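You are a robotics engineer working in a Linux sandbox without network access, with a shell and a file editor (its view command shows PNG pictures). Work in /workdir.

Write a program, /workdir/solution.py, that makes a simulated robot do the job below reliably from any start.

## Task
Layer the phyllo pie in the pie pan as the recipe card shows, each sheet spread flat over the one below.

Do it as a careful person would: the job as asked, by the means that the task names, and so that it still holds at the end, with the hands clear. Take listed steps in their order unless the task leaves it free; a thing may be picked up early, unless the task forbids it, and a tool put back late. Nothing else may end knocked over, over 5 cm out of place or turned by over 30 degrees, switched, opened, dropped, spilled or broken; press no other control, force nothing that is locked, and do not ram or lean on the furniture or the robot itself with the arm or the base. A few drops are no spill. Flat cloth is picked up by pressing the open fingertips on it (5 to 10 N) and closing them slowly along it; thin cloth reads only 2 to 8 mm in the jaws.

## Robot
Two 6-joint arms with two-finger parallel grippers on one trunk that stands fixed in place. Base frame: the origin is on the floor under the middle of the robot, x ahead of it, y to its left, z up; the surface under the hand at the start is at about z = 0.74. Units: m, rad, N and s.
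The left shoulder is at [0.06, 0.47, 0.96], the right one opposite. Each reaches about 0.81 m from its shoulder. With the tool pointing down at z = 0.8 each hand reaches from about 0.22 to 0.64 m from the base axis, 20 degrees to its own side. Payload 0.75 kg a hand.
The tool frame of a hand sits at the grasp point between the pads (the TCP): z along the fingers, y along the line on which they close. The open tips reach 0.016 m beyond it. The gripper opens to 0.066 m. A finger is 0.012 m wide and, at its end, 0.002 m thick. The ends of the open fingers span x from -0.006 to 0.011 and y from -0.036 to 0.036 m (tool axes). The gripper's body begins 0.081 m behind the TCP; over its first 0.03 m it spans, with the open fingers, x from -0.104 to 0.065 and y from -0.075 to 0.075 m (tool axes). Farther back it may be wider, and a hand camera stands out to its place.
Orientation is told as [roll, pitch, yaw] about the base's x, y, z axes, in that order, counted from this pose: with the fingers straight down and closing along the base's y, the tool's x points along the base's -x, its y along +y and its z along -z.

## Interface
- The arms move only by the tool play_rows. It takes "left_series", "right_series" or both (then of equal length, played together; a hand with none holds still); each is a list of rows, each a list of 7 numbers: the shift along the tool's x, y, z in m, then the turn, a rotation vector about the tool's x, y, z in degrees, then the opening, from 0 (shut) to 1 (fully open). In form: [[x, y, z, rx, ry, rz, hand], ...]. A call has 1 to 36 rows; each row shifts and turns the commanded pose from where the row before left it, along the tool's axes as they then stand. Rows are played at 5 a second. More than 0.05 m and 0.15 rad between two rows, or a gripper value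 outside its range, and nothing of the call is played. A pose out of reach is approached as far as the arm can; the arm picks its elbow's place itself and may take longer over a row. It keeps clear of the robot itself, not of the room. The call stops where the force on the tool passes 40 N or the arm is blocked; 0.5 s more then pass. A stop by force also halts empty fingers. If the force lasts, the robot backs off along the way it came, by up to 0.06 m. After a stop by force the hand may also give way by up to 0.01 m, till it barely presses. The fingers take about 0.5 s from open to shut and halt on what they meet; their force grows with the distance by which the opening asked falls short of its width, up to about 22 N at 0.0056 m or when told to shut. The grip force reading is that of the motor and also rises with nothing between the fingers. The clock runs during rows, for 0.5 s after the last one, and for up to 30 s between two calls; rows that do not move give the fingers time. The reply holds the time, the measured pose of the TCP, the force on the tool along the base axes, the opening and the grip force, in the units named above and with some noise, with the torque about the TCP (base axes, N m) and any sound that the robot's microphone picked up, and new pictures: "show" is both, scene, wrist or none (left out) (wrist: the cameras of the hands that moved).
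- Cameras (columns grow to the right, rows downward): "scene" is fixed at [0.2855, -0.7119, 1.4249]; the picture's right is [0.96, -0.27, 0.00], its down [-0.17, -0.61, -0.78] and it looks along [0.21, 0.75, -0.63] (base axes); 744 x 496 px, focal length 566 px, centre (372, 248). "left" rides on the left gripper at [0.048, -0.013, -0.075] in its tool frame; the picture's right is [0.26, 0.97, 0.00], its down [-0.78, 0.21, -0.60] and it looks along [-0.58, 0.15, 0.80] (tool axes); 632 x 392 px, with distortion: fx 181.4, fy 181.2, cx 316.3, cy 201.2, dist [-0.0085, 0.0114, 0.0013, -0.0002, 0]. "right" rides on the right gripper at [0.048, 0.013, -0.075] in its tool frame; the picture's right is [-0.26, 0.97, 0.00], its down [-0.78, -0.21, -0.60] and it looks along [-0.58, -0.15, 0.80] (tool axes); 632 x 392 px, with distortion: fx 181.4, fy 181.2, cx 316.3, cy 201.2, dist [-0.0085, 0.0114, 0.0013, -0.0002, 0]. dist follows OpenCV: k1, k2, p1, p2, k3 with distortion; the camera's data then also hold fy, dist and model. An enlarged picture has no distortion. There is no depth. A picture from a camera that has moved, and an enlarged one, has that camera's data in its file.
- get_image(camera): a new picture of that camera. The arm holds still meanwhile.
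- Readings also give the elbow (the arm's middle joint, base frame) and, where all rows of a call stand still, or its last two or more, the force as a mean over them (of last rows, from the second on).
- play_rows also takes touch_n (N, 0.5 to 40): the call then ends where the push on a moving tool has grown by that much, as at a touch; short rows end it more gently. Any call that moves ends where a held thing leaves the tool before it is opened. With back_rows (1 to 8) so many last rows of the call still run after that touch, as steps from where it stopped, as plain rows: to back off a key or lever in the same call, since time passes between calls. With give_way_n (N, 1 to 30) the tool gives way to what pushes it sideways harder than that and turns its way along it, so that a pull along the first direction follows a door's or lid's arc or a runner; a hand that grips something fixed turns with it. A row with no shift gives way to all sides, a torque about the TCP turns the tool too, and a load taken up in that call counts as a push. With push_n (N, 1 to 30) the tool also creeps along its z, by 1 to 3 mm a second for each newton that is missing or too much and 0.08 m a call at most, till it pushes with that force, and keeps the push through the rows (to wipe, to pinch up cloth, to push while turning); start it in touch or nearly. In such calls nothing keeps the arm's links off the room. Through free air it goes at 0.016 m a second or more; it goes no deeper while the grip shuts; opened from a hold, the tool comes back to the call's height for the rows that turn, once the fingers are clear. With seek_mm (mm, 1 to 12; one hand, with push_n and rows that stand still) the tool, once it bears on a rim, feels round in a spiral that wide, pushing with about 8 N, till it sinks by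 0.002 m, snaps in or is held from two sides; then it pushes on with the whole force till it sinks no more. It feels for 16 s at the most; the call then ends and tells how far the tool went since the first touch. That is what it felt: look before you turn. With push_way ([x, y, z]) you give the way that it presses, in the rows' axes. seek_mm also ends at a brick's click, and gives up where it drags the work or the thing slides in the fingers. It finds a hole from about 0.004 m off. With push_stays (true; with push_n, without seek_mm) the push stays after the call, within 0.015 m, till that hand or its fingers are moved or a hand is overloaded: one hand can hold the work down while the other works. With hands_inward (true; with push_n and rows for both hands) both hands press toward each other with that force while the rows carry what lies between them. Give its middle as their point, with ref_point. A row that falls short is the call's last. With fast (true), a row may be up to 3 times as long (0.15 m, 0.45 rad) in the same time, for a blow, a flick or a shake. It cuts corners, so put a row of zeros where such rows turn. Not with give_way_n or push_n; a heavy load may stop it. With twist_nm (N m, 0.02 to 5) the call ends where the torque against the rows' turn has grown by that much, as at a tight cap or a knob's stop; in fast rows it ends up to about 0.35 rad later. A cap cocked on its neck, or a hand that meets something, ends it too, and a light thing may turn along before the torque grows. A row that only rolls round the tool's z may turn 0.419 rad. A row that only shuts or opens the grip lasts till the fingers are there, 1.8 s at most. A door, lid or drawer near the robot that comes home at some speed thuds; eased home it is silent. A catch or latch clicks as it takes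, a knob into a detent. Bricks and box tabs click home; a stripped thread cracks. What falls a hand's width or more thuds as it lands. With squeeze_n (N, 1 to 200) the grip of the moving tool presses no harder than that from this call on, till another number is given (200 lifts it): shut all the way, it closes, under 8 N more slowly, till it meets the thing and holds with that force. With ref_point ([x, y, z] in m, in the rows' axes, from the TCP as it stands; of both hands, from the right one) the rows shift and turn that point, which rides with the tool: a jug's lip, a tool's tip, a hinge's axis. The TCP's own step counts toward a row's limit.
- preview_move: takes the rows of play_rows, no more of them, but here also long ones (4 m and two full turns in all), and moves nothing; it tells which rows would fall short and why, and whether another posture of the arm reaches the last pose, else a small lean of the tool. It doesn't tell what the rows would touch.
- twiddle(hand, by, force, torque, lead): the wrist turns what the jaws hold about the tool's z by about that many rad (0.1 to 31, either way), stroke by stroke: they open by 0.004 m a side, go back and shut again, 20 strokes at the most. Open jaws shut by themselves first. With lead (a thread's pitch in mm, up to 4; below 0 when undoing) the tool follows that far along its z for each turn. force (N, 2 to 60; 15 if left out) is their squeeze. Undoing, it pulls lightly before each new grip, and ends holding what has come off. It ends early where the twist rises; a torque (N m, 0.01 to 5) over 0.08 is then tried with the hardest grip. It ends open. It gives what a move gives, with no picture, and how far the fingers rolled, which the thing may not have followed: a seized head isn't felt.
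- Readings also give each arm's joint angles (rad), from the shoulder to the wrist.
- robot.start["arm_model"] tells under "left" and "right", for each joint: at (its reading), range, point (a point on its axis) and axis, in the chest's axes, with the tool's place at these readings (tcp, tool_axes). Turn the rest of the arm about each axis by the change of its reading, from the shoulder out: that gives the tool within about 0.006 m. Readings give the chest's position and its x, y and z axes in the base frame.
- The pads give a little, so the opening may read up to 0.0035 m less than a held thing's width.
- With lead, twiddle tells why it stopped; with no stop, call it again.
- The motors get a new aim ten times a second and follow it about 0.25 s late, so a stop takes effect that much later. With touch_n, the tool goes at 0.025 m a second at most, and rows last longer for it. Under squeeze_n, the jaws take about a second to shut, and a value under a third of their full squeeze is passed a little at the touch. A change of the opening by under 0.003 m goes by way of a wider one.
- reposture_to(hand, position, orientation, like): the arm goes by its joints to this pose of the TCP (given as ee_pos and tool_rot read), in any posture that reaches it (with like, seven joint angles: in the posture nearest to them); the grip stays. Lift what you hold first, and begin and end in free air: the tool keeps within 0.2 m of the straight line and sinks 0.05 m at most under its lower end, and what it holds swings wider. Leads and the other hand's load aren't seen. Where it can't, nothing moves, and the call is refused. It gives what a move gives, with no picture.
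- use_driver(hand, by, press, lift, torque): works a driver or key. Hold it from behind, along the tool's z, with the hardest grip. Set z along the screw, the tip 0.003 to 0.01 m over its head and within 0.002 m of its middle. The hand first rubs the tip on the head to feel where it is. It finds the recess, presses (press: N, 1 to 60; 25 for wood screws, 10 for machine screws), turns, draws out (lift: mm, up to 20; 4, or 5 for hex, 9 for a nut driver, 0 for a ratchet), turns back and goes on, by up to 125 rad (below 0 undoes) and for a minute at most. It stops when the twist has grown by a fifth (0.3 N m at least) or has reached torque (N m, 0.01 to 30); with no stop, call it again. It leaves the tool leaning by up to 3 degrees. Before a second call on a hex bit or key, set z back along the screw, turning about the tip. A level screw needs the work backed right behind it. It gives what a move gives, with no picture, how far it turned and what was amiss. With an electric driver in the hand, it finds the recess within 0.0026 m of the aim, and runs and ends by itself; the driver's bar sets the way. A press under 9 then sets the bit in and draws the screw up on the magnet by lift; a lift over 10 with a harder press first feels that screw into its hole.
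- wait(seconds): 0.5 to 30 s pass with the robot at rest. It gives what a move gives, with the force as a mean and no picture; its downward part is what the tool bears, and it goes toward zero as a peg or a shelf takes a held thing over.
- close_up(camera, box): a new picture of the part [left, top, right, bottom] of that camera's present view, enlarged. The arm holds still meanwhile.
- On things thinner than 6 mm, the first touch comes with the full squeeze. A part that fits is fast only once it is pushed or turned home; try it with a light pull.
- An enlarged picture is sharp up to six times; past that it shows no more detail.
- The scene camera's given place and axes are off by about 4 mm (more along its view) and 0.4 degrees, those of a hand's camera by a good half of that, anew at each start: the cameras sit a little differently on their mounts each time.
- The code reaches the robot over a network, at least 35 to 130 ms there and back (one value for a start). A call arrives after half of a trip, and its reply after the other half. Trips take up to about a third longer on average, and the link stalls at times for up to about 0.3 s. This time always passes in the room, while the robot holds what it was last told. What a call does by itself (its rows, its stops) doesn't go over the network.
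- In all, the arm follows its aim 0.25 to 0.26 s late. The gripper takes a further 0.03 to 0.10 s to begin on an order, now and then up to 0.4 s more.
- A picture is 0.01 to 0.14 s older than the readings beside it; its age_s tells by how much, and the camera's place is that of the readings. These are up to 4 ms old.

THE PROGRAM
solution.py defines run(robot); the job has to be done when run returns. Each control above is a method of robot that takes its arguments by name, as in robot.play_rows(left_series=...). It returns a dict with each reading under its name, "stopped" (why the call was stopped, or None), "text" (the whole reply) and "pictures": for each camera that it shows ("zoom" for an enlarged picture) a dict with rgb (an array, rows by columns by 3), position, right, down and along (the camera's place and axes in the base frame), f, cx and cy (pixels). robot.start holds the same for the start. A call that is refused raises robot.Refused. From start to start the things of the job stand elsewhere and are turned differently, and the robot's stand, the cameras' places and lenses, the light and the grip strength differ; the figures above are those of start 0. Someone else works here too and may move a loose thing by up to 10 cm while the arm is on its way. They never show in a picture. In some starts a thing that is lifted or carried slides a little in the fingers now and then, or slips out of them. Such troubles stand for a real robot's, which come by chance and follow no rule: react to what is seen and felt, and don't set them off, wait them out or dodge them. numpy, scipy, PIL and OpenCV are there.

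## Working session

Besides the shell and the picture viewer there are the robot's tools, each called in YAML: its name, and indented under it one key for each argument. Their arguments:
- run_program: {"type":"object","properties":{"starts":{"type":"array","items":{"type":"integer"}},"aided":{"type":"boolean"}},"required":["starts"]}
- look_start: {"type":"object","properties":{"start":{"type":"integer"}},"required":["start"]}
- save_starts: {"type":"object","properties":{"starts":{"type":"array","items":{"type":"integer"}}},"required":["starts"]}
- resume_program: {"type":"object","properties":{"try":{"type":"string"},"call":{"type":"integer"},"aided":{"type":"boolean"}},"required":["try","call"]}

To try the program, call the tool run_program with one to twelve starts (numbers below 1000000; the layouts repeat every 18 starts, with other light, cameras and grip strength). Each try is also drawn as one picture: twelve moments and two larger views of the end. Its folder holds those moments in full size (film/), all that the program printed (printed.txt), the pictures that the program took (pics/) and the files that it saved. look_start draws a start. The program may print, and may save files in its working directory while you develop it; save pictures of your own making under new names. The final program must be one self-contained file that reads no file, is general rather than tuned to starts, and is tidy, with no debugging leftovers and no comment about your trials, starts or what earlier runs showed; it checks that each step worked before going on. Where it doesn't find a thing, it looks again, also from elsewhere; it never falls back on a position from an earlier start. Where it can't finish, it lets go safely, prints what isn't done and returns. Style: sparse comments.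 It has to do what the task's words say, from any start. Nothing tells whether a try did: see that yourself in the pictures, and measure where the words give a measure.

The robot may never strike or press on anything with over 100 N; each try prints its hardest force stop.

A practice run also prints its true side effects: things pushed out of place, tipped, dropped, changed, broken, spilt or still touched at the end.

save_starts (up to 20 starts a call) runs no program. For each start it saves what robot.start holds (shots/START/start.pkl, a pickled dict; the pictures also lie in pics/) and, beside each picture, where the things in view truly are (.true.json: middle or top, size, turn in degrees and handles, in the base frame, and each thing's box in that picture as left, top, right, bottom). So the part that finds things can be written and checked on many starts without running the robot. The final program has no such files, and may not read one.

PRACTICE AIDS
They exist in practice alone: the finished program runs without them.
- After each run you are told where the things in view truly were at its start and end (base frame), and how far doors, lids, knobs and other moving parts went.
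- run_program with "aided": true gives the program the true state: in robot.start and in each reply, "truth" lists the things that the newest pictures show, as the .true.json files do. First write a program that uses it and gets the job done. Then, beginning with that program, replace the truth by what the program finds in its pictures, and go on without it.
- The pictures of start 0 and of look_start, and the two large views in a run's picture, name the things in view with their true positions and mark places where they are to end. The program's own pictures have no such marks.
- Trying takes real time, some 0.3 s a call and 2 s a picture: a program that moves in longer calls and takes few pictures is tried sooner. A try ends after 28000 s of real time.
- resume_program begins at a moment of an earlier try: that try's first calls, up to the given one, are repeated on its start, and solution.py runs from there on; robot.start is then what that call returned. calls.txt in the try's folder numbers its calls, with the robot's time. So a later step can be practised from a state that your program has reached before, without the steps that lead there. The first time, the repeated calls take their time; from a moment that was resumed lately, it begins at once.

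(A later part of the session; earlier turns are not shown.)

```bash
cd /workdir && cat src/c_plan.py src/d_main.py
```

```text
# ---------------------------------------------------------------- planning

CORNER = np.array([-SHEET[0] / 2, SHEET[1] / 2])
GRIP_Z, BITE, ENTRY = 0.782, 0.019, 0.025
DRAG_HEIGHT, DROP_HEIGHT, DRAG_REACH, TAIL, LAST_PULL = 0.13, 0.026, 0.75, 0.05, 0.015
Plan = namedtuple('Plan', 'cost side flip tips axes')
Grip = namedtuple('Grip', 'cost width take put')


def overlap(p, R, width, pan, board, outside, inside):
    """How deep the hand would stand in the room's things, given the heights in and around the pan."""
    P = p[..., None, :] + hand_points(width) @ np.swapaxes(R, -1, -2)
    floor = np.where(within(pan, PAN, P, 0.006), max(outside, RIM + 0.006), outside)
    floor[within(pan, PAN, P, -0.02)] = inside
    floor[within(board, BOARD, P, 0.002)] = BOARD_TOP + 0.004
    floor[P[..., 0] < STAND_FRONT + 0.02] = STAND_TOP + 0.02
    card = np.minimum(TABLE + (local(pan, P)[..., 0] - 0.15) / 0.3, 1.03)
    floor = np.where(abs(local(pan, P)[..., 1]) < 0.2, np.maximum(floor, card), floor)
    return (floor - P[..., 2]).max(-1).clip(0, 0.03) / 0.002


def span(length, height, friction=0.45):
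    """Ground covered by a strip that is lifted at one end and just begins to slide."""
    lying = np.linspace(length - 1e-3, 1e-3, 80)
    a, free = friction * lying, length - lying
    return np.interp(height, np.hypot(free, a) - a, lying + a * np.arcsinh(free / a))


def drag_path(side, sheet, held, pan, level):
    """Steers the sheet's tail into the pan like a trailer's axle.

    Gives (fingertip, trailing direction, slope) along the way and how far the tail would end from its place."""
    diagonal = -CORNER - held
    length, askew = norm(diagonal), np.arctan2(diagonal[1], diagonal[0])
    e0, e1 = pointing(sheet[2] + askew), pointing(pan[2] + askew)
    a, end = place(sheet, -CORNER) - TAIL * e0, place(pan, -CORNER)
    b, t = end - (TAIL - LAST_PULL) * e1, np.linspace(0, 1, 300)[:, None]
    axle = (a + (b - a) * (3 * t * t - 2 * t ** 3)
            - norm(b - a) * (0.3 * t * (1 - t) ** 2 * e0 + 0.6 * t * t * (t - 1) * e1))
    height = 0.05 + (DRAG_HEIGHT - 0.05) * np.clip(t / 0.25, 0, 1)
    ground = BOARD_TOP + (level - BOARD_TOP) * np.clip((t - 0.3) / 0.5, 0, 1)
    tow = span(length, height) - TAIL
    out = axle + tow * unit(np.gradient(axle, axis=0)) - SHOULDER[side] * (1, 1, 0)
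    tips = SHOULDER[side] * (1, 1, 0) + out * np.minimum(1, DRAG_REACH / norm(out, axis=1, keepdims=True))
    tail, trail = a, []
    for tip, bar in zip(tips, tow):
        trail.append(unit(tail - tip))
        tail = tip + trail[-1] * min(bar[0], norm(tail - tip))
    tips = tips + (ground + height) * UP
    way = np.r_[0, np.cumsum(norm(np.diff(tips, axis=0), axis=1))]
    picks = np.searchsorted(way, np.linspace(0, way[-1], int(way[-1] / 0.035) + 2)).clip(0, len(t) - 1)
    path = [(tips[i], trail[i], height[i, 0]) for i in picks]
    for s in np.arange(1, 6) / 5:
        h = DRAG_HEIGHT + (DROP_HEIGHT - DRAG_HEIGHT) * s
        path.append((end - (span(length, h) + 0.005 * s - LAST_PULL * (1 - s)) * e1 + (level + h) * UP, e1, h))
    path = [(tip, e, rad(np.interp(h, (DROP_HEIGHT, DRAG_HEIGHT), (33, 55)))) for tip, e, h in path]
    return [(place(sheet, held, GRIP_Z), e0, rad(35))] + path, norm(tail - b)


def at_tip(tip, R, width=0., flip=1):
    """The TCP that puts the lower fingertip at tip."""
    return tip - TIP * R[..., 2] - flip * R[..., 1] * width / 2


def scoop_path(sheet, z):
    """The lower fingertip before the overhanging corner, under it, raising it and ready to grip."""
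    e, slope = unit(z * (1, 1, 0)), -z[..., 2:]
    x, y = np.moveaxis(e @ yawed(sheet[2]), -1, 0)[:2]
    edge = place(sheet, CORNER + (0.010, -0.010)) - 0.010 * e / np.maximum(x, -y)[..., None]
    low = np.maximum(0.763 - BITE * slope, TABLE + 0.007) * UP
    under = edge + BITE * np.sqrt(1 - slope ** 2) * e
    return (edge - ENTRY * e + low, under + low, under + 0.002 * e + 0.766 * UP, edge + (BITE + 0.003) * e + GRIP_Z * UP)


def cheapest(costs, links):
    total, back = costs[0], []
    for cost, link in zip(costs[1:], links):
        ways = total[:, None] + link
        back.append(ways.argmin(0))
        total = ways.min(0) + cost
    picks = [total.argmin()]
    for b in back[::-1]:
        picks.append(b[picks[-1]])
    return total.min(), picks[::-1]


def plan_sheet(side, flip, sheet, board, pan, level, keep=None):
    """Chooses the hand's orientation all along the way; flip says which finger goes under the sheet."""
    held = CORNER + (0.018, -0.016) if keep is None else local(sheet, scoop_path(sheet, keep)[-1])[:2]
    stages, miss = drag_path(side, sheet, held, pan, level)
    skew, pitch = (g.ravel() for g in np.meshgrid(np.arange(-130, 101, 10), (25, 30, 35, 40, 45, 51, 58, 65, 73)))
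    z = pointing(sheet[2] + rad(skew), rad(pitch))
    axes = [frame(z, -flip * UP)]
    before, under = (at_tip(tip, axes[0], JAW, flip) for tip in scoop_path(sheet, z)[:2])
    trouble = [3 * strain(side, p, axes[0]) + overlap(p, axes[0], JAW, pan, board, TABLE + 0.005, level + 0.004)
               for p in (before, under)]
    costs = [10 * np.maximum(*trouble) + ((pitch - 38) / 10) ** 2 + ((skew + 30) / 30) ** 2
             + 1e3 * ((skew > 10) | (skew < -100) | (pitch > 60))]
    if keep is not None:
        costs[0] += 2e3 * (1 - z @ keep)
    wrists, twists = [joints(side, under, axes[0])[0][:, 3:]], []
    weights = np.r_[5, np.full(len(stages) - 3, 12 / len(stages)), 2, 4]
    for i, (tip, e, slope) in enumerate(stages):
        normal, down = np.sin(slope) * e + np.cos(slope) * UP, np.cos(slope) * e - np.sin(slope) * UP
        width = 0.04 if i == 0 else 0.02 * (i == len(stages) - 1)
        R = frame(z, -flip * normal)
        p = at_tip(tip, R, width, flip)
        costs.append(10 * (strain(side, p, R) + overlap(p, R, width, pan, board, RIM + 0.004, level + 0.004))
                     + weights[i] * (np.arcsin(np.clip(z @ normal, -1, 1)) / 0.5) ** 2)
        twists.append(np.arctan2(z @ np.cross(normal, down), z @ down))
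        wrists.append(joints(side, p, R)[0][:, 3:])
        axes.append(R)
    links = [2 * ((a[:, None] - b) ** 2).sum(-1) + 20 * (1 - z @ z.T) for a, b in zip(wrists, wrists[1:])]
    slack = [0.2] + [0.7] * (len(stages) - 1)
    cost, picks = min((total + (twist / 0.7) ** 2, picks) for twist in rad(np.arange(-20, 71, 15)) for total, picks in [
        cheapest(costs[:1] + [c + w * (wrap(t - twist) / s) ** 2 for c, w, t, s in zip(costs[1:], weights, twists, slack)],
                 links)])
    return Plan(cost + (miss / 0.004) ** 2, side, flip, [stage[0] for stage in stages],
                [R[k] for R, k in zip(axes, picks)])


def best_plan(*layout):
    return min((plan_sheet(side, flip, *layout) for side in SIDE for flip in (1, -1)), key=lambda plan: plan.cost)


def above(point, azimuth, pitch, R):
    """The TCP that has the fingertips just over the height of point, with the pads at it."""
    return at_tip(point + (0.002 + 0.007 * np.cos(pitch)) * UP + 0.005 * np.cos(pitch) * pointing(azimuth), R)


def best_grip(item, others, pan, board, goal, keep=None):
    """The easiest way for the left hand to take a filling and set it down flat at goal."""
    middle, grips = place(item.pose, (0, 0)), []
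    turns = pan[2] + rad(np.arange(-180, 180, 15))
    for pitch, room in product(rad((40, 45, 52, 60, 70, 80, 90)), (0.02, 0.012)):
        width, Rs = item.size[1] + room, facing(turns, pitch)
        ps = above(goal + 0.001 * UP, turns, pitch, Rs)
        putting = (10 * (strain('left', ps, Rs) + overlap(ps, Rs, width, pan, board, TABLE, TABLE))
                   + 3 * strain('left', ps + 0.07 * UP, Rs) + 2 * wrap(turns - pan[2], np.pi / 2) ** 2)
        for quarter, askew in product(range(0, 360, 90 if item.kind == 'butter' else 180), (0, -18, 18)):
            azimuth = item.pose[2] + rad(quarter + askew)
            sides = np.outer((0.5, -0.5), pointing(azimuth + np.pi / 2))
            over_mat = item.on.beyond(middle + sides * width).max(-1) < 0.008
            low = np.maximum(item.underside(middle + sides * item.size[1]), over_mat * (TABLE + item.on.thickness))
            R = turn(np.arctan2(low[0] - low[1], width) * pointing(azimuth)) @ facing(azimuth, pitch)
            p = above(middle + low.mean() * UP, azimuth, pitch, R)
            cost = (10 * (strain('left', p, R) + overlap(p, R, width, pan, board, TABLE - 0.01, TABLE))
                    + 3 * strain('left', p + 0.08 * UP, R) + 4 * (np.pi / 2 - pitch) ** 2 - 150 * room + abs(askew))
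            hand = p + hand_points(width) @ R.T
            for other in others:
                beside = hand[hand[:, 2] < other.underside(hand) + other.thickness + 0.003]
                cost += 4e3 * (0.004 - other.beyond(beside).max(-1)).max(initial=0)
            if keep is not None:
                cost += 50 * norm(turn_of(keep.T @ R)) ** 2
            costs = cost + putting + 0.3 * ((joints('left', ps, Rs)[0] - joints('left', p, R)[0])[:, 3:] ** 2).sum(1)
            grips.append(Grip(costs.min(), width, (p, R), (ps[costs.argmin()], Rs[costs.argmin()])))
    return min(grips, key=lambda grip: grip.cost)


# ---------------------------------------------------------------- the job

# Where the hands look from: x, y, z, azimuth and pitch of the left hand, mirrored for the right.
OUTLOOKS = ((0.245, 0.24, 1.25, -10, 72), (0.3, 0.4, 1.2, 10, 68), (0.24, 0.3, 1.2, 5, 78), (0.3, 0.2, 1.2, -20, 62))
SLOTS = (0.05, -0.05)
GRIPPED = {'butter': (0.029, 0.036), 'feta': (0.035, 0.0445)}
TRIES = 5


class Trouble(Exception):
    pass


class Cook:
    def __init__(self, robot):
        self.robot, self.arms = robot, {side: Arm(robot, side) for side in SIDE}
        self.outlooks = dict.fromkeys(SIDE)
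        self.views = self.board = self.mat = self.pan = None
        self.level = PAN_FLOOR

    def look(self, side):
        return View(self.robot.get_image(camera=side)['pictures'][side], self.arms[side])

    def go(self, side, pose):
        self.outlooks[side] = None
        if not self.arms[side].jump(*pose):
            raise Trouble(f'the {side} arm was stopped on its way')

    def withdraw(self, outlook=OUTLOOKS[0]):
        x, y, z, azimuth, pitch = outlook
        for side, arm in sorted(self.arms.items(), key=lambda item: -item[1].pose()[0][2]):
            if self.outlooks[side] != outlook:
                self.go(side, (np.array([x, SIDE[side] * y, z]), facing(SIDE[side] * rad(azimuth), rad(pitch))))
                arm.grip(0, 1)
                self.outlooks[side] = outlook

    def survey(self, wanted='the pan', find=lambda: True, first=0):
        """Looks over the table, from one place after another until find() gives something."""
        for outlook in OUTLOOKS[first:] + OUTLOOKS[:first]:
            self.withdraw(outlook)
            self.views = [self.look(side) for side in SIDE]
            room = find_room(self.views)
            if room:
                self.board, self.mat, self.pan = room
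                found = find()
                if found:
                    return found
        raise Trouble(f'cannot see {wanted}')

    def close_look(self, view, things, reaches):
        """Locates the hand among the things; False if the first of them is not where it was."""
        before = things[0].pose.copy()
        fit(self.views + [view], list(dict.fromkeys(things + [self.board, self.mat, self.pan])), reaches)
        if view.supports[0] < 0.5 or norm(view.fix[3:]) > 0.02 or norm((things[0].pose - before)[:2]) > 0.03:
            return False
        view.correct_arm()
        return True

    # ------------------------------------------------------------ sheets

    def scoop(self, sheet):
        """Slips one finger under the sheet's overhanging corner and shuts; gives the plan if the corner is held."""
        def poses(height=0.):
            R = plan.axes[0]
            return [(at_tip(tip + height * UP, R, JAW, plan.flip), R) for tip in scoop_path(sheet.pose, R[:, 2])]

        plan = best_plan(sheet.pose, self.board.pose, self.pan.pose, self.level)
        arm = self.arms[plan.side]
        self.go(plan.side, (at_tip(plan.tips[-1] + 0.12 * UP, plan.axes[-1]), plan.axes[-1]))
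        view = self.look(plan.side)
        if not self.close_look(view, [self.pan], (20, 10, 5, 4)):
            return None
        self.views.append(view)
        self.go(plan.side, poses(0.11)[0])
        arm.move([(*poses(0.09)[0], 1.), poses(0.07)[0]], step=0.02, squeeze_n=200)
        for height, reaches in ((0.03, (30, 15, 8, 4)), (0., (12, 6, 4))):
            if not self.close_look(self.look(plan.side), [sheet], reaches):
                arm.move([poses(0.11)[0]])
                return None
            plan = plan_sheet(plan.side, plan.flip, sheet.pose, self.board.pose, self.pan.pose, self.level,
                              plan.axes[0][:, 2])
            arm.move([poses(height)[0]], step=0.015, learn=0.7)
        tip, R = scoop_path(sheet.pose, plan.axes[0][:, 2])[-1], plan.axes[1]
        closing = [(at_tip(tip + 0.003 * UP * (w < 0.6), R, w * JAW, plan.flip), R, w) for w in (0.6, 0.45, 0.3, 0.15, 0.)]
        if arm.move(poses()[1:2], step=0.008) and arm.move(poses()[2:] + closing, step=0.008):
            arm.grip(0, 2)
            if holds_sheet(arm):
                return plan
        self.let_go(arm)

    def let_go(self, arm):
        """Opens a little and draws the fingers out from under the sheet."""
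        p, R = arm.true_goal()
        flip, away = -np.sign(R[2, 1]), -unit(R[:, 2] * (1, 1, 0))
        tip, opening = p + TIP * R[:, 2] + flip * R[:, 1] * arm.opening * JAW / 2, max(arm.opening, 0.3)
        steps = [(0, 0, (arm.opening + opening) / 2), (0, 0, opening), (0.045, 0.004, opening), (0.055, 0.12, opening)]
        arm.move([(at_tip(tip + back * away + up * UP, R, w * JAW, flip), R, w) for back, up, w in steps], step=0.012)

    def drag(self, plan):
        arm = self.arms[plan.side]
        path = [(at_tip(tip, R), R) for tip, R in zip(plan.tips[1:], plan.axes[2:])]
        for i in range(0, len(path), 4):
            if i >= len(path) / 3:
                self.views[-1].correct_arm()
            arm.move(path[i:i + 4], step=0.012, swing=0.07)
            if not holds_sheet(arm):
                break
        self.let_go(arm)

    def add_sheet(self):
        for _ in range(TRIES):
            plan = self.scoop(self.survey('a sheet on the board', lambda: find_top_sheet(self.views, self.board)))
            if plan:
                self.drag(plan)
                self.survey()
                return
        raise Trouble('cannot get hold of the sheet')

    # ------------------------------------------------------------ fillings

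    def loose_fillings(self, kind):
        found = find_fillings(self.views[0], kind, self.mat, [self.board, self.pan])
        fit(self.views, found + [self.board, self.mat, self.pan], (4, 3))
        return [filling for filling in found if filling.support > 0.55]

    def slot(self, offset):
        return place(self.pan.pose, (offset, 0), self.level)

    def pick(self, item, others, offset):
        """Takes the filling gently; gives the grip if it is held."""
        def choose(keep=None):
            return best_grip(item, others, self.pan.pose, self.board.pose, self.slot(offset), keep)

        arm, grip = self.arms['left'], choose()
        self.go('left', raised(grip.take, 0.11))
        arm.move([(*raised(grip.take, 0.085), 1.), raised(grip.take, 0.07)], step=0.015)
        for height, reaches in ((0.035, (15, 8, 4)), (0.018, (10, 5, 4))):
            view = self.look('left')
            near = filling_near(view, item.kind, item.pose, 0.03)
            if near:
                item.pose = item.guess = near[1]
            if not self.close_look(view, [item] + others, reaches):
                arm.move([raised(grip.take, 0.11)])
                return None
            grip = choose(grip.take[1])
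            arm.move([raised(grip.take, height + 0.02), raised(grip.take, height)], step=0.015, learn=0.7)
        opening = min(1., grip.width / JAW)
        arm.move([(*raised(grip.take, 0.016), opening), grip.take], step=0.006, learn=0.5)
        for height in (0., 0.003, 0.006):
            if height:
                arm.move([raised(grip.take, height)])
            arm.grip(0, 8, squeeze_n=3)
            if arm.width < GRIPPED[item.kind][1]:
                break
        held = holds(arm, item)
        if not held:
            arm.grip(opening)
        arm.move([raised(grip.take, 0.09)], step=0.015)
        return grip if held and holds(arm, item) else None

    def put(self, item, grip):
        arm = self.arms['left']
        arm.move([raised(grip.put, 0.09), raised(grip.put, 0.03)], learn=0.7)
        held = holds(arm, item)
        if held:
            arm.move([grip.put], step=0.006)
        arm.grip(min(1., (item.size[1] + 0.012) / JAW))
        arm.move([raised(grip.put, 0.1)], step=0.015)
        return held

    def add_fillings(self, kind):
        free = list(SLOTS)
        for _ in range(len(SLOTS) + TRIES):
            items = self.survey(f'the {kind}', lambda: self.loose_fillings(kind))[:len(free)]
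            around = items + (self.loose_fillings('feta') if kind == 'butter' else [])
            beside = {item: [other for other in around if other is not item] for item in items}
            cost = {(item, offset): best_grip(item, beside[item], self.pan.pose, self.board.pose, self.slot(offset)).cost
                    for item in items for offset in free}
            pairs = min((list(zip(items, order)) for order in permutations(free)), key=lambda ps: sum(map(cost.get, ps)))
            item, offset = min(pairs, key=cost.get)
            grip = self.pick(item, beside[item], offset)
            if grip and self.put(item, grip):
                free.remove(offset)
            if not free:
                self.level += item.thickness
                return
        raise Trouble(f'cannot bring the {kind} into the pan')


def raised(pose, height):
    return pose[0] + height * UP, pose[1]


def holds_sheet(arm):
    return 0.0004 < arm.width < 0.01


def holds(arm, item):
    return GRIPPED[item.kind][0] < arm.width < GRIPPED[item.kind][1]


def run(robot):
    cook, steps = Cook(robot), list(RECIPE)
    try:
        while steps:
            if steps[0] == 'sheet':
                cook.add_sheet()
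                cook.level += 0.001
            else:
                cook.add_fillings(steps[0])
            steps.pop(0)
    except (Trouble, robot.Refused) as trouble:
        print(f'Stopped: {trouble}. Not done: {", ".join(steps)}.')
```

```bash
cd /workdir && for f in dev/mk.sh dev/hook.py dev/dbg.py dev/off.py dev/dr.py dev/lg.sh dev/res.py; do echo "=== $f"; cat $f; done
```

```text
=== dev/mk.sh
#!/bin/bash
cd /workdir; cat src/a_core.py src/b_see.py src/c_plan.py src/d_main.py > final.py
if [ "$1" = final ]; then cp final.py solution.py; else cat final.py dev/aid.py dev/dbg.py dev/hook.py $@ > solution.py; fi
python -m py_compile solution.py && (python -m pyflakes final.py 2>/dev/null; true)
=== dev/hook.py


import traceback
def near(T,x):
    c=[t for t in things(T,{'mat':'filling board','board':'dough board'}.get(x.kind,x.kind)) if 'centre' in t]
    return min(c,key=lambda t:norm(np.array(t['centre'][:2])-x.pose[:2])) if c else None
def terr(x,T):
    t=near(T,x)
    if t is None: return '?'
    b=tsheet(t) if x.kind=='sheet' else tpose(t,off=np.pi/2); a=x.pose
    return '%d,%d,%.0f'%(round((a[0]-b[0])*1e3),round((a[1]-b[1])*1e3),np.degrees(wrap(a[2]-b[2],np.pi/2)))
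def hook(cls,name):
    def deco(f):
        old=getattr(cls,name); setattr(cls,name,lambda s,*a,**k:f(s,lambda:old(s,*a,**k),*a,**k))
    return deco
STATE=dict(n=0,step='',known={},pre=None)
def tag(s,t): STATE['n']+=1; s.robot.tag='%02d%s'%(STATE['n'],t)
def alltruth(s):
    T={}
    for x in s.robot.recent[-2:]:
        for t in x: T[t['name'],tuple(np.round(t.get('centre',0),2).ravel())]=t
    return list(T.values())
@hook(Cook,'survey')
def _(s,go,*a,**k):
    tag(s,'survey'); r=go(); T=alltruth(s)
    if s.outlooks['left']!=OUTLOOKS[0]: log('  OUTLOOK',OUTLOOKS.index(s.outlooks['left']))
    if STATE['n']==1: log('room pan',terr(s.pan,T),'board',terr(s.board,T),'mat',terr(s.mat,T))
    for k in('pan','dough board','filling board'):
        for t in things(T,k)[:1]:
            if k in STATE['known'] and norm(STATE['known'][k]-t['centre'])>0.004: log('  MOVED',k,(t['centre']-STATE['known'][k]).round(3))
            STATE['known'][k]=np.array(t['centre'])
    if STATE['pre'] and things(T,'pan'):
        kind,pre=STATE['pre']; STATE['pre']=None
        new=[t for t in things(T,kind) if 'centre' in t]
        if new and kind=='sheet':
            t=max(new,key=lambda t:min([norm(np.array(t['own_corners'])-k) for k in pre]+[9])); log('  => LAID',showk(t,tpan(T)),'t',round(s.robot.last['clock']))
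        elif new:
            t=min(new,key=lambda t:norm(t['centre']-pre)); log('  => PUT',((local(tpan(T),np.array(t['centre']))-0.744*UP)*1e3).round().astype(int),'tilt',t['tilt'],'out %.2f'%stands_out(s.views,kind,(*pre[:2],STATE['yaw']),pre[2]+0.01))
    STATE['T']=T
    return r
@hook(Cook,'close_look')
def _(s,go,view,th,reaches):
    r=go(); T=s.robot.recent[-1]
    (log if not r or view.supports[0]<0.6 else lambda *a:builtins.print(*a,file=_calls))('   look',th[0].kind[0],'OK' if r else 'BAD','sup %.2f'%view.supports[0],'err',terr(th[0],T),'pan',terr(s.pan,STATE['T']),'tw',np.degrees(view.tool.T@view.fix[:3]).round(1),'sh',(view.fix[3:]*1e3).round().astype(int)); tag(s,'close'); return r
@hook(Cook,'scoop')
def _(s,go,sheet):
    tag(s,'close'); T=STATE['T']; t=near(T,sheet); r=go()
    log('sheet',pinfo(r,sheet.pose[2])+' w %.1f'%(s.arms[r.side].width*1e3) if r else 'MISSED')
    if r and t: STATE['pre']=('sheet',[np.array(x['own_corners']) for x in things(T,'sheet') if x is not t])
    return r
@hook(Cook,'pick')
def _(s,go,item,others,offset):
    tag(s,'close'); t=near(STATE['T'],item); r=go()
    log(item.kind,t and t['tilt'],'c%.0f pitch %.0f w %.1f'%(r.cost,np.degrees(np.arcsin(-r.take[1][2,2])),s.arms['left'].width*1e3) if r else 'MISSED w %.1f'%(s.arms['left'].width*1e3))
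    STATE['pre']=(item.kind,s.slot(offset)); STATE['yaw']=r and np.arctan2(r.put[1][1,1],r.put[1][0,1])+np.pi/2 or 0
    return r
_drags=open('drag.pkl','wb')
@hook(Cook,'drag')
def _(s,go,plan):
    arm=s.arms[plan.side]; other='left' if plan.side=='right' else 'right'; tag(s,'drag'); rec=[]; pre=STATE['pre']
    def snap():
        T=things(s.robot.get_image(camera=other).get('truth',[]),'sheet'); p,R=arm.pose()
        K=max([np.array(t['own_corners']) for t in T],key=lambda K:min([norm(K-k) for k in pre[1]]+[9])) if T and pre else None
        rec.append(dict(tip=p+TIP*R[:,2],R=R,w=arm.width,K=K))
    def mv(*a,**k):
        r=Arm.move(arm,*a,**k)
        if SNAP: snap()
        else: rec.append(dict(w=arm.width))
        return r
    if SNAP: snap()
    arm.move=mv
    try: r=go()
    finally: del arm.move
    log('   widths',' '.join('%.1f'%(x['w']*1e3) for x in rec[:-1]))
    pickle.dump(dict(plan=tuple(plan),rec=rec,pan=s.pan.pose,board=s.board.pose,level=s.level,T=STATE['T']),_drags); _drags.flush()
    return r
SNAP=True
_run=run
def run(robot):
    robot=Tap(robot); builtins_print=print
    globals()['print']=lambda *a:(log(*a),builtins.print(*a))
    try: _run(robot)
    except Exception: log(traceback.format_exc()[-700:])
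    log('end t',round(robot.last['clock']))
=== dev/dbg.py


import builtins, pickle
np.set_printoptions(precision=4, suppress=True, linewidth=170)
_log=open('log.txt','w')
_calls=open('rows.txt','w')
def log(*a): builtins.print(*a,file=_log,flush=True)
class Tap:
    def __init__(s,r):
        s.r=r; s.recent=[]; s.start=r.start; s.Refused=r.Refused; s.tag='start'; s.n=0; s.T=[]; s.f=open('data.pkl','wb'); s.keep(r.start); s.last=r.start
    def keep(s,rep):
        if rep.get('pictures'):
            s.T=rep.get('truth',[]); s.recent=s.recent[-3:]+[s.T]
            for k,c in rep['pictures'].items():
                pickle.dump(dict(tag=s.tag,cam=k,n=s.n,pic={**c,'rgb':cv2.imencode('.png',c['rgb'])[1]},truth=s.T,read={a:b for a,b in s.last.items() if a not in('pictures','truth','text')} if s.n else {a:b for a,b in rep.items() if a not in('pictures','truth','text')}),s.f); s.f.flush()
    def __getattr__(s,k):
        def f(**kw):
            s.n+=1; rep=getattr(s.r,k)(**kw)
            if 'left_ee_pos' in rep: s.last=rep
            s.keep(rep)
            ex=[l for l in rep.get('text','').split('\n') if l and not l.startswith(('left_','right_','chest','clock','left joints','right joints','pictures','truth','stops so far'))]
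            if k in('play_rows','reposture_to') and (rep.get('stopped') or ex and 'as was asked' not in ex[0]): log('   MSG',s.n,s.tag,(str(rep.get('stopped') or '')+' '+' | '.join(ex))[:170])
            if k=='play_rows':
                h='left' if 'left_series' in kw else 'right'
                builtins.print(s.n,s.tag,h[0],len(kw[h+'_series']),'t%.1f'%rep['clock'],'p',(np.array(rep[h+'_ee_pos'])*1e3).round().astype(int),'F',np.round(rep[h+'_ft_force']).astype(int),'w %.1f gf %.1f'%(rep[h+'_width']*1e3,rep[h+'_grasp_force']),'ask %.2f'%kw[h+'_series'][-1][6],' | '.join(ex)[:200] if ex and 'as was asked' not in ex[0] or len(ex)>1 else '',file=_calls,flush=True)
            return rep
        return f
def showk(t,pan):
    K=local(pan,np.array(t['own_corners']))-0.744*UP; d=K[3]-K[0]+K[2]-K[1]
    e=min(norm(K[i]-K[j])*1e3-n for i,j,n in ((0,1,178),(2,3,178),(0,3,242),(1,2,242),(0,2,300),(1,3,300)))
    return 'open %.2f short %d mid %d,%d yaw %d z %s'%(t['lies_open'],e,*(K.mean(0)[:2]*1e3).round(),round(np.degrees(np.arctan2(d[1],d[0]))),(K[:,2]*1e3).round().astype(int))
=== dev/off.py
import sys,time,re
sys.path.insert(0,'/workdir/dev')
for _f in('src/a_core.py','src/b_see.py','src/c_plan.py','dev/aid.py'): exec(open('/workdir/'+_f).read())
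from ds import data,sheet as mont,lab
from truth import layout
np.set_printoptions(precision=1,suppress=True,linewidth=200)
class FakeArm(Arm):
    def __init__(s,side,read): s.side=side; s.reply=read; s.shift,s.twist,s.white=np.zeros(3),np.eye(3),None
def view(d,arms): a=arms.setdefault(d['cam'],FakeArm(d['cam'],d['read'])); a.reply=d['read']; return View(d['pic'],a)
def overlay(v,shapes,k=1):
    im=cv2.resize(np.uint8(v.rgb),None,fx=k,fy=k,interpolation=cv2.INTER_CUBIC)
    for s in shapes:
        uv=v.project(place(s.pose,s.rim(v.eye()[0])[0]))
        for x in uv[(abs(uv)<2000).all(1)]: cv2.circle(im,tuple(np.int32((x*k-.5)*8)),5,{'sheet':(255,0,255),'board':(0,255,255),'pan':(255,0,0)}.get(s.kind,(0,255,0)),-1,cv2.LINE_AA,3)
    return im
def world(D,i,n):
    T={}
    for j,d in sorted(enumerate(D),key=lambda x:-abs(x[0]-i)):
        for name in {t['name'] for t in d['truth']}:
            new=[t for t in d['truth'] if t['name']==name]
            if len(new)>=len(T.get(name,[])): T[name]=new
    for t in layout(n%18):
        if t['name'] not in T: T[t['name']]=[t]
    return sum(T.values(),[])
def perr(a,b,per=np.pi): return '%d,%d,%.1f'%(round((a[0]-b[0])*1e3),round((a[1]-b[1])*1e3),np.degrees(wrap(a[2]-b[2],per)))
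def tshapes(T):
    T=[t for t in T if 'centre' in t]
    board=Shape('board',tboard(T)); mat=Shape('mat',tpose(things(T,'filling board')[0])); pan=Shape('pan',tpan(T))
    F=[Shape(k,tpose(t,off=np.pi/2),mat) for k in('butter','feta') for t in things(T,k) if not within(pan.pose,PAN,np.array(t['centre']))]
    return [board,mat,pan]+F
def truefix(v,S,reaches=(12,6,3,3)):
    for s in S: s.doubt=s.doubt*1e-4
    v.doubt=v.doubt*np.repeat([1,2],3); v.supports=None; fit([v],S,reaches)
=== dev/dr.py
exec(open('/workdir/dev/off.py').read())
import pickle,glob
def drags(pat):
    out=[]
    for f in sorted(glob.glob('/workdir/runs/%s*/drag.pkl'%pat)):
        fh=open(f,'rb'); n=int(f.split('start')[1].split('/')[0]); i=0
        while True:
            try: d=pickle.load(fh)
            except EOFError: break
            d['n'],d['i'],d['plan']=n,i,Plan(*d['plan']); i+=1; out.append(d)
    return out
def draw(d,k=620):
    im=np.full((int(0.62*k),int(0.85*k),3),255,np.uint8)
    px=lambda P:np.int32(np.stack([(0.33-np.asarray(P)[...,1])*k,(0.78-np.asarray(P)[...,0])*k],-1))
    rect=lambda pose,s:place(pose,np.array(s)/2*[(1,1),(1,-1),(-1,-1),(-1,1)])
    pan=tpan(d['T']) if things(d['T'],'pan') else d['pan']
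    cv2.polylines(im,[px(rect(pan,PAN)),px(rect(d['board'],BOARD))],True,(150,150,150),2)
    cv2.polylines(im,[px(np.array(d['plan'].tips))],False,(255,0,0),1)
    R=[r for r in d['rec'] if r.get('K') is not None]
    for j,r in enumerate(R):
        c=(0,0,0) if j==len(R)-1 else [(0,160,0),(0,0,255),(200,0,200)][j%3]
        cv2.polylines(im,[px(r['K'])],True,c,1+(j==len(R)-1),cv2.LINE_AA); cv2.circle(im,tuple(px(r['tip']).tolist()),3,c,-1); cv2.circle(im,tuple(px(r['K'][2]).tolist()),3,c,1)
    return lab(im,'%d/%d %s%+d'%(d['n'],d['i'],d['plan'].side[0],d['plan'].flip))
if __name__=='__main__':
    D=drags(sys.argv[1]); print(len(D))
    if len(sys.argv)>2: D=[d for d in D if '%d/%d'%(d['n'],d['i']) in sys.argv[2:]]
    mont([draw(d) for d in D],4,460)
=== dev/lg.sh
#!/bin/bash
for d in $(ls -d /workdir/runs/$1_start* | sort -t t -k4 -V); do echo "== $(basename $d)"; grep -v "${2:-^zzz}" $d/log.txt | cut -c1-${3:-150}; done
=== dev/res.py
RECIPE=('feta',)
_init=Cook.__init__
def _i(s,r): _init(s,r); s.level=0.756
Cook.__init__=_i
```

```bash
cd /workdir && dev/lg.sh 024 'look\|MSG' 150 | head -190
```

```text
== 024_start37
room pan 4,-4,-1 board ? mat ?
sheet l+1 c 39 s-40,58 g-50,51 e-60,40 w 1.7
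   widths 1.7 1.7 1.7 1.7 1.7 1.7 1.7
  => LAID open 1.00 short -4 mid -17,-9 yaw -4 z [13 17  6  0] t 54
butter 0 c-3 pitch 90 w 32.6
  => PUT [-49   4   5] tilt 0 out 0.60
butter 12 c-3 pitch 84 w 32.9
  => PUT [51  4  5] tilt 0 out 0.62
sheet l+1 c 13 s-70,45 g-70,45 e-60,35 w 1.4
   widths 1.4 1.4 1.3 1.3 1.3 1.3 1.3
  => LAID open 1.00 short -4 mid -7,-5 yaw -6 z [8 9 1 0] t 167
feta 0 c-3 pitch 90 w 39.8
  => PUT [-32  19  16] tilt 2 out 0.09
feta 0 c-3 pitch 90 w 40.8
  => PUT [51  2 16] tilt 0 out 0.08
sheet l+1 c 13 s-70,40 g-70,40 e-60,35 w 1.1
   widths 1.1 1.0 1.0 1.0 1.0 1.0 1.0
  => LAID open 0.85 short -168 mid 30,40 yaw -12 z [41 23  0  0] t 282
end t 282
== 024_start38
room pan 10,1,-1 board ? mat ?
sheet r+1 c  8 s0,40 g-10,35 e10,40 w 1.6
   widths 1.6 1.6 1.6 1.6 1.6 1.6 1.6
  => LAID open 1.00 short -2 mid 3,-4 yaw -5 z [0 0 0 0] t 48
butter 0 c-3 pitch 80 w 32.5
  => PUT [-48   0   5] tilt 0 out 0.63
butter 0 c-2 pitch 60 w 32.0
  => PUT [46  2  5] tilt 0 out 0.62
sheet r+1 c  6 s-10,35 g-10,35 e20,35 w 1.6
   widths 1.6 1.4 1.4 1.4 1.4 1.4 1.4
  => LAID open 1.00 short -7 mid 8,14 yaw 2 z [0 1 0 0] t 156
feta 7 c-3 pitch 79 w 39.8
  => PUT [-50  -4  16] tilt 0 out 0.08
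feta 7 c-1 pitch 60 w 41.3
  => PUT [48  8 16] tilt 0 out 0.08
sheet MISSED
sheet MISSED
sheet MISSED
sheet MISSED
sheet MISSED
Stopped: cannot get hold of the sheet. Not done: sheet.
end t 256
== 024_start39
room pan 9,-2,-2 board ? mat ?
sheet r+1 c 13 s-10,35 g-10,35 e-20,40 w 1.7
   widths 1.7 1.7 1.7 1.7 1.7 1.7 1.7 1.7
  => LAID open 1.00 short -1 mid 14,8 yaw 3 z [10  0  0  1] t 53
butter 0 c-2 pitch 70 w 32.8
  => PUT [-59  -5   5] tilt 0 out 0.55
butter 0 MISSED w 65.9
  => PUT [-59  -5   5] tilt 0 out 0.04
butter 0 MISSED w 65.9
  OUTLOOK 1
  => PUT [-59  -5   5] tilt 0 out 0.06
butter 0 MISSED w 65.8
  OUTLOOK 3
  => PUT [-59  -5   5] tilt 0 out 0.05
butter 0 MISSED w 66.2
  OUTLOOK 1
  => PUT [-59  -5   5] tilt 0 out 0.02
butter 0 MISSED w 65.8
  => PUT [-59  -5   5] tilt 0 out 0.03
butter 0 MISSED w 66.2
Stopped: cannot bring the butter into the pan. Not done: butter, sheet, feta, sheet.
end t 230
== 024_start41
room pan 9,-6,-2 board ? mat ?
sheet r+1 c 66 s-90,58 g-60,65 e-20,40 w 1.4
   widths 1.4 1.4 1.4 1.4 1.4 1.4 1.4 1.4
  => LAID open 1.00 short -8 mid -10,-9 yaw -6 z [22 10 13  0] t 53
butter 0 c-2 pitch 70 w 32.8
  => PUT [-58   3   5] tilt 0 out 0.63
butter 0 MISSED w 65.5
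  => PUT [-58   3   5] tilt 0 out 0.03
butter 0 MISSED w 65.9
  => PUT [-58   3   5] tilt 0 out 0.02
butter 0 MISSED w 65.8
  => PUT [-58   3   5] tilt 0 out 0.02
butter 0 MISSED w 65.9
  => PUT [-58   3   5] tilt 0 out 0.02
butter 0 MISSED w 65.9
  => PUT [-58   3   5] tilt 0 out 0.03
butter 0 MISSED w 66.0
Stopped: cannot bring the butter into the pan. Not done: butter, sheet, feta, sheet.
end t 170
== 024_start42
room pan -5,2,1 board ? mat ?
sheet r+1 c 12 s10,40 g10,30 e40,45 w 1.3
   widths 1.3 1.3 1.3 1.2 1.2 1.2 1.2
  => LAID open 1.00 short 0 mid -3,2 yaw 9 z [7 0 0 6] t 45
butter 0 c-3 pitch 90 w 33.0
  => PUT [-50   0   5] tilt 0 out 0.62
butter 0 c-3 pitch 90 w 33.2
  => PUT [52  0  5] tilt 0 out 0.63
sheet l-1 c 10 s-20,45 g-20,45 e-10,51 w 1.4
   widths 1.4 1.4 1.4 1.4 1.4 1.4 1.4
  => LAID open 1.00 short -3 mid -19,2 yaw 0 z [9 1 0 1] t 153
feta 0 c-3 pitch 90 w 39.8
  => PUT [-47   1  16] tilt 0 out 0.08
feta 0 c-3 pitch 90 w 39.8
  => PUT [49 -1 16] tilt 0 out 0.08
sheet r+1 c 12 s0,35 g10,30 e50,40 w 1.1
   widths 1.1 1.1 1.1 1.1 1.1 1.1 1.1
  => LAID open 1.00 short -6 mid 1,4 yaw 9 z [12  3  1  6] t 262
end t 262
== 024_start43
room pan -3,-2,-1 board ? mat ?
sheet r+1 c 20 s-60,45 g-30,40 e-10,45 w 1.7
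   widths 1.7 1.7 1.7 1.2 1.2 1.2 1.2
  => LAID open 1.00 short -12 mid 7,9 yaw 5 z [34  1  0 11] t 50
butter 0 c-3 pitch 90 w 33.1
  OUTLOOK 3
  => PUT [-47  -1   6] tilt 2 out 0.60
butter 0 c-3 pitch 80 w 33.0
  => PUT [50  1  5] tilt 0 out 0.60
sheet r+1 c 19 s-60,40 g-30,40 e-10,45 w 0.9
   widths 0.9 0.8 0.8 0.8 0.8 0.8 0.8 0.8
Stopped: cannot see the pan. Not done: sheet, feta, sheet.
end t 202
== 024_start44
room pan 7,1,1 board ? mat ?
sheet r+1 c  8 s-10,35 g-10,35 e0,40 w 1.8
   widths 1.8 1.8 1.8 1.8 1.8 1.8 1.8
  => LAID open 1.00 short -5 mid 3,13 yaw 8 z [20  0  0 22] t 49
butter 0 c-2 pitch 70 w 32.1
Stopped: cannot see the butter. Not done: butter, sheet, feta, sheet.
end t 100
== 024_start45
room pan 11,15,1 board ? mat ?
sheet l-1 c 13 s-20,51 g-10,40 e0,40 w 1.1
   widths 1.1 1.1 1.1 1.1 1.1 1.1 1.1
  => LAID open 1.00 short -4 mid -10,3 yaw -2 z [16  0  0  4] t 49
butter 11 MISSED w 66.1
  => PUT [-66 241   9] tilt 0 out 0.02
butter 0 c-3 pitch 90 w 32.9
  => PUT [-41   0   5] tilt 0 out 0.61
butter 0 c-2 pitch 70 w 32.8
  OUTLOOK 2
  => PUT [50  1  5] tilt 0 out 0.63
sheet l-1 c 36 s-30,51 g-10,45 e10,35 w 1.5
   widths 1.5 1.5 1.5 1.5 1.5 1.5 1.5 1.5
  OUTLOOK 2
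  => LAID open 0.99 short -23 mid 23,-3 yaw -8 z [23 22  0 10] t 205
  OUTLOOK 3
feta 0 c-3 pitch 80 w 39.1
  OUTLOOK 3
  => PUT [-7  3  7] tilt 2 out 0.14
feta 11 c-2 pitch 59 w 40.1
  OUTLOOK 2
  => PUT [91  0  6] tilt 0 out 0.12
sheet MISSED
  OUTLOOK 2
sheet MISSED
  OUTLOOK 2
sheet MISSED
  OUTLOOK 2
sheet MISSED
  OUTLOOK 2
sheet MISSED
Stopped: cannot get hold of the sheet. Not done: sheet.
end t 436
== 024_start47
room pan 5,4,-2 board ? mat ?
sheet r+1 c 11 s-10,35 g-10,35 e0,40 w 1.5
   widths 1.5 1.5 1.5 1.5 1.5 1.5 1.5
  OUTLOOK 2
  => LAID open 0.99 short -16 mid 14,40 yaw 21 z [15  0 31  4] t 59
butter 0 c-3 pitch 90 w 32.2
  OUTLOOK 3
  => PUT [-53   0   5] tilt 0 out 0.63
butter 0 c-2 pitch 70 w 32.3
  OUTLOOK 2
  => PUT [48 -4  5] tilt 0 out 0.65
sheet MISSED
  OUTLOOK 2
sheet MISSED
  OUTLOOK 2
sheet MISSED
  OUTLOOK 2
sheet MISSED
  OUTLOOK 2
sheet MISSED
Stopped: cannot get hold of the sheet. Not done: sheet, feta, sheet.
end t 253
== 024_start48
room pan -3,1,-1 board ? mat ?
sheet l-1 c 20 s10,51 g0,45 e0,65 w 1.3
   widths 1.3 1.3 1.3 1.3 1.2 1.2 1.2
  => LAID open 1.00 short -2 mid -14,-4 yaw -2 z [13  3  0  4] t 48
```

```bash
cd /workdir && python dev/dr.py 024 && cat dev/aid.py && cat dev/ds.py && cat dev/truth.py
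```

```text
25
def things(T,name): return [t for t in T if name in t['name']]
def tpose(t,period=np.pi,off=0.): return np.array([*t['centre'][:2],wrap(rad(t['yaw'])+off,period)])
def tpan(T): return tpose(things(T,'pan')[0],off=np.pi/2*(things(T,'pan')[0]['size'][0]<0.26))
def tboard(T): t=things(T,'dough board')[0]; return tpose(t,off=np.pi/2*(t['size'][0]>0.25))
def tsheet(t):
    k=np.array(t['own_corners']); d=k[3]-k[0]+k[2]-k[1]; y=np.arctan2(d[1],d[0])
    return np.r_[(k[0]-place((0,0,y),CORNER))[:2],y]
def pinfo(p,y=0.):
    a=lambda R:'%d,%d'%(round(np.degrees(np.arctan2(R[1,2],R[0,2])-y)),round(-np.degrees(np.arcsin(R[2,2]))))
    return '%s%+d c%3.0f s%s g%s e%s'%(p.side[0],p.flip,min(999,p.cost),a(p.axes[0]),a(p.axes[1]),a(p.axes[-1]))
def angles(P,stages):
    out=[]; held=None
    for R,(tip,e,slope) in zip(P.axes[1:],stages):
        n=-P.flip*R[:,1]; l=np.cross(UP,e); d=unit(np.cross(l,n)); tw=np.degrees(np.arctan2(R[:,2]@np.cross(n,d),R[:,2]@d)); held=tw if held is None else held
        out.append((np.degrees(np.arctan2(e[1],e[0])),np.degrees(np.arctan2(n@e,n[2])),np.degrees(np.arcsin(n@l)),tw-held))
    return held,np.round(out).astype(int).T
def wings(t):
    A,B,C,D=np.array(t['own_corners']); e=unit((C-A)*[1,1,0]); l=np.cross(UP,e)
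    return '%d/%d'%(-(B-C)@l*1e3,(B[2]-0.744)*1e3),'%d/%d'%((D-C)@l*1e3,(D[2]-0.744)*1e3)
import pickle,cv2,numpy as np,glob
def data(run):
    f=open(glob.glob(f'/workdir/runs/{run}*/data.pkl')[0] if not run.endswith('pkl') else run,'rb'); out=[]
    while True:
        try: d=pickle.load(f)
        except EOFError: break
        d['pic']['rgb']=cv2.imdecode(d['pic']['rgb'],1); out.append(d)
    return out
def sheet(ims,cols,W=460,out='/tmp/m.png'):
    ims=[cv2.resize(i,(W,int(W*i.shape[0]/i.shape[1])),interpolation=cv2.INTER_AREA) for i in ims]; H=max(i.shape[0] for i in ims)
    ims=[np.pad(i,((0,H-i.shape[0]),(0,0),(0,0))) for i in ims]+[np.zeros((H,W,3),np.uint8)]*(-len(ims)%cols)
    cv2.imwrite(out,np.vstack([np.hstack(ims[i:i+cols]) for i in range(0,len(ims),cols)])[...,::-1])
def lab(im,t): im=im.copy(); cv2.putText(im,t,(4,im.shape[0]-8),0,0.7,(0,255,0),2); return im
if __name__=='__main__':
    import sys,re
    ims=[lab(d['pic']['rgb'],'%s %s %s'%(r[-2:],d['tag'],d['cam'][0])) for r in sys.argv[3:] for d in data(r) if re.search(sys.argv[2],d['tag']+' '+d['cam'])]
    print(len(ims)); sheet(ims,int(sys.argv[1]),1840//int(sys.argv[1]))
import json,numpy as np
def layout(s):
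    T={}
    for c in ['scene','left','right']:
        for t in json.load(open(f'/workdir/shots/{s}/pics/000_{c}.true.json'))['things']:
            T[(t['name'],tuple(t['centre']))]=t
    return list(T.values())
```

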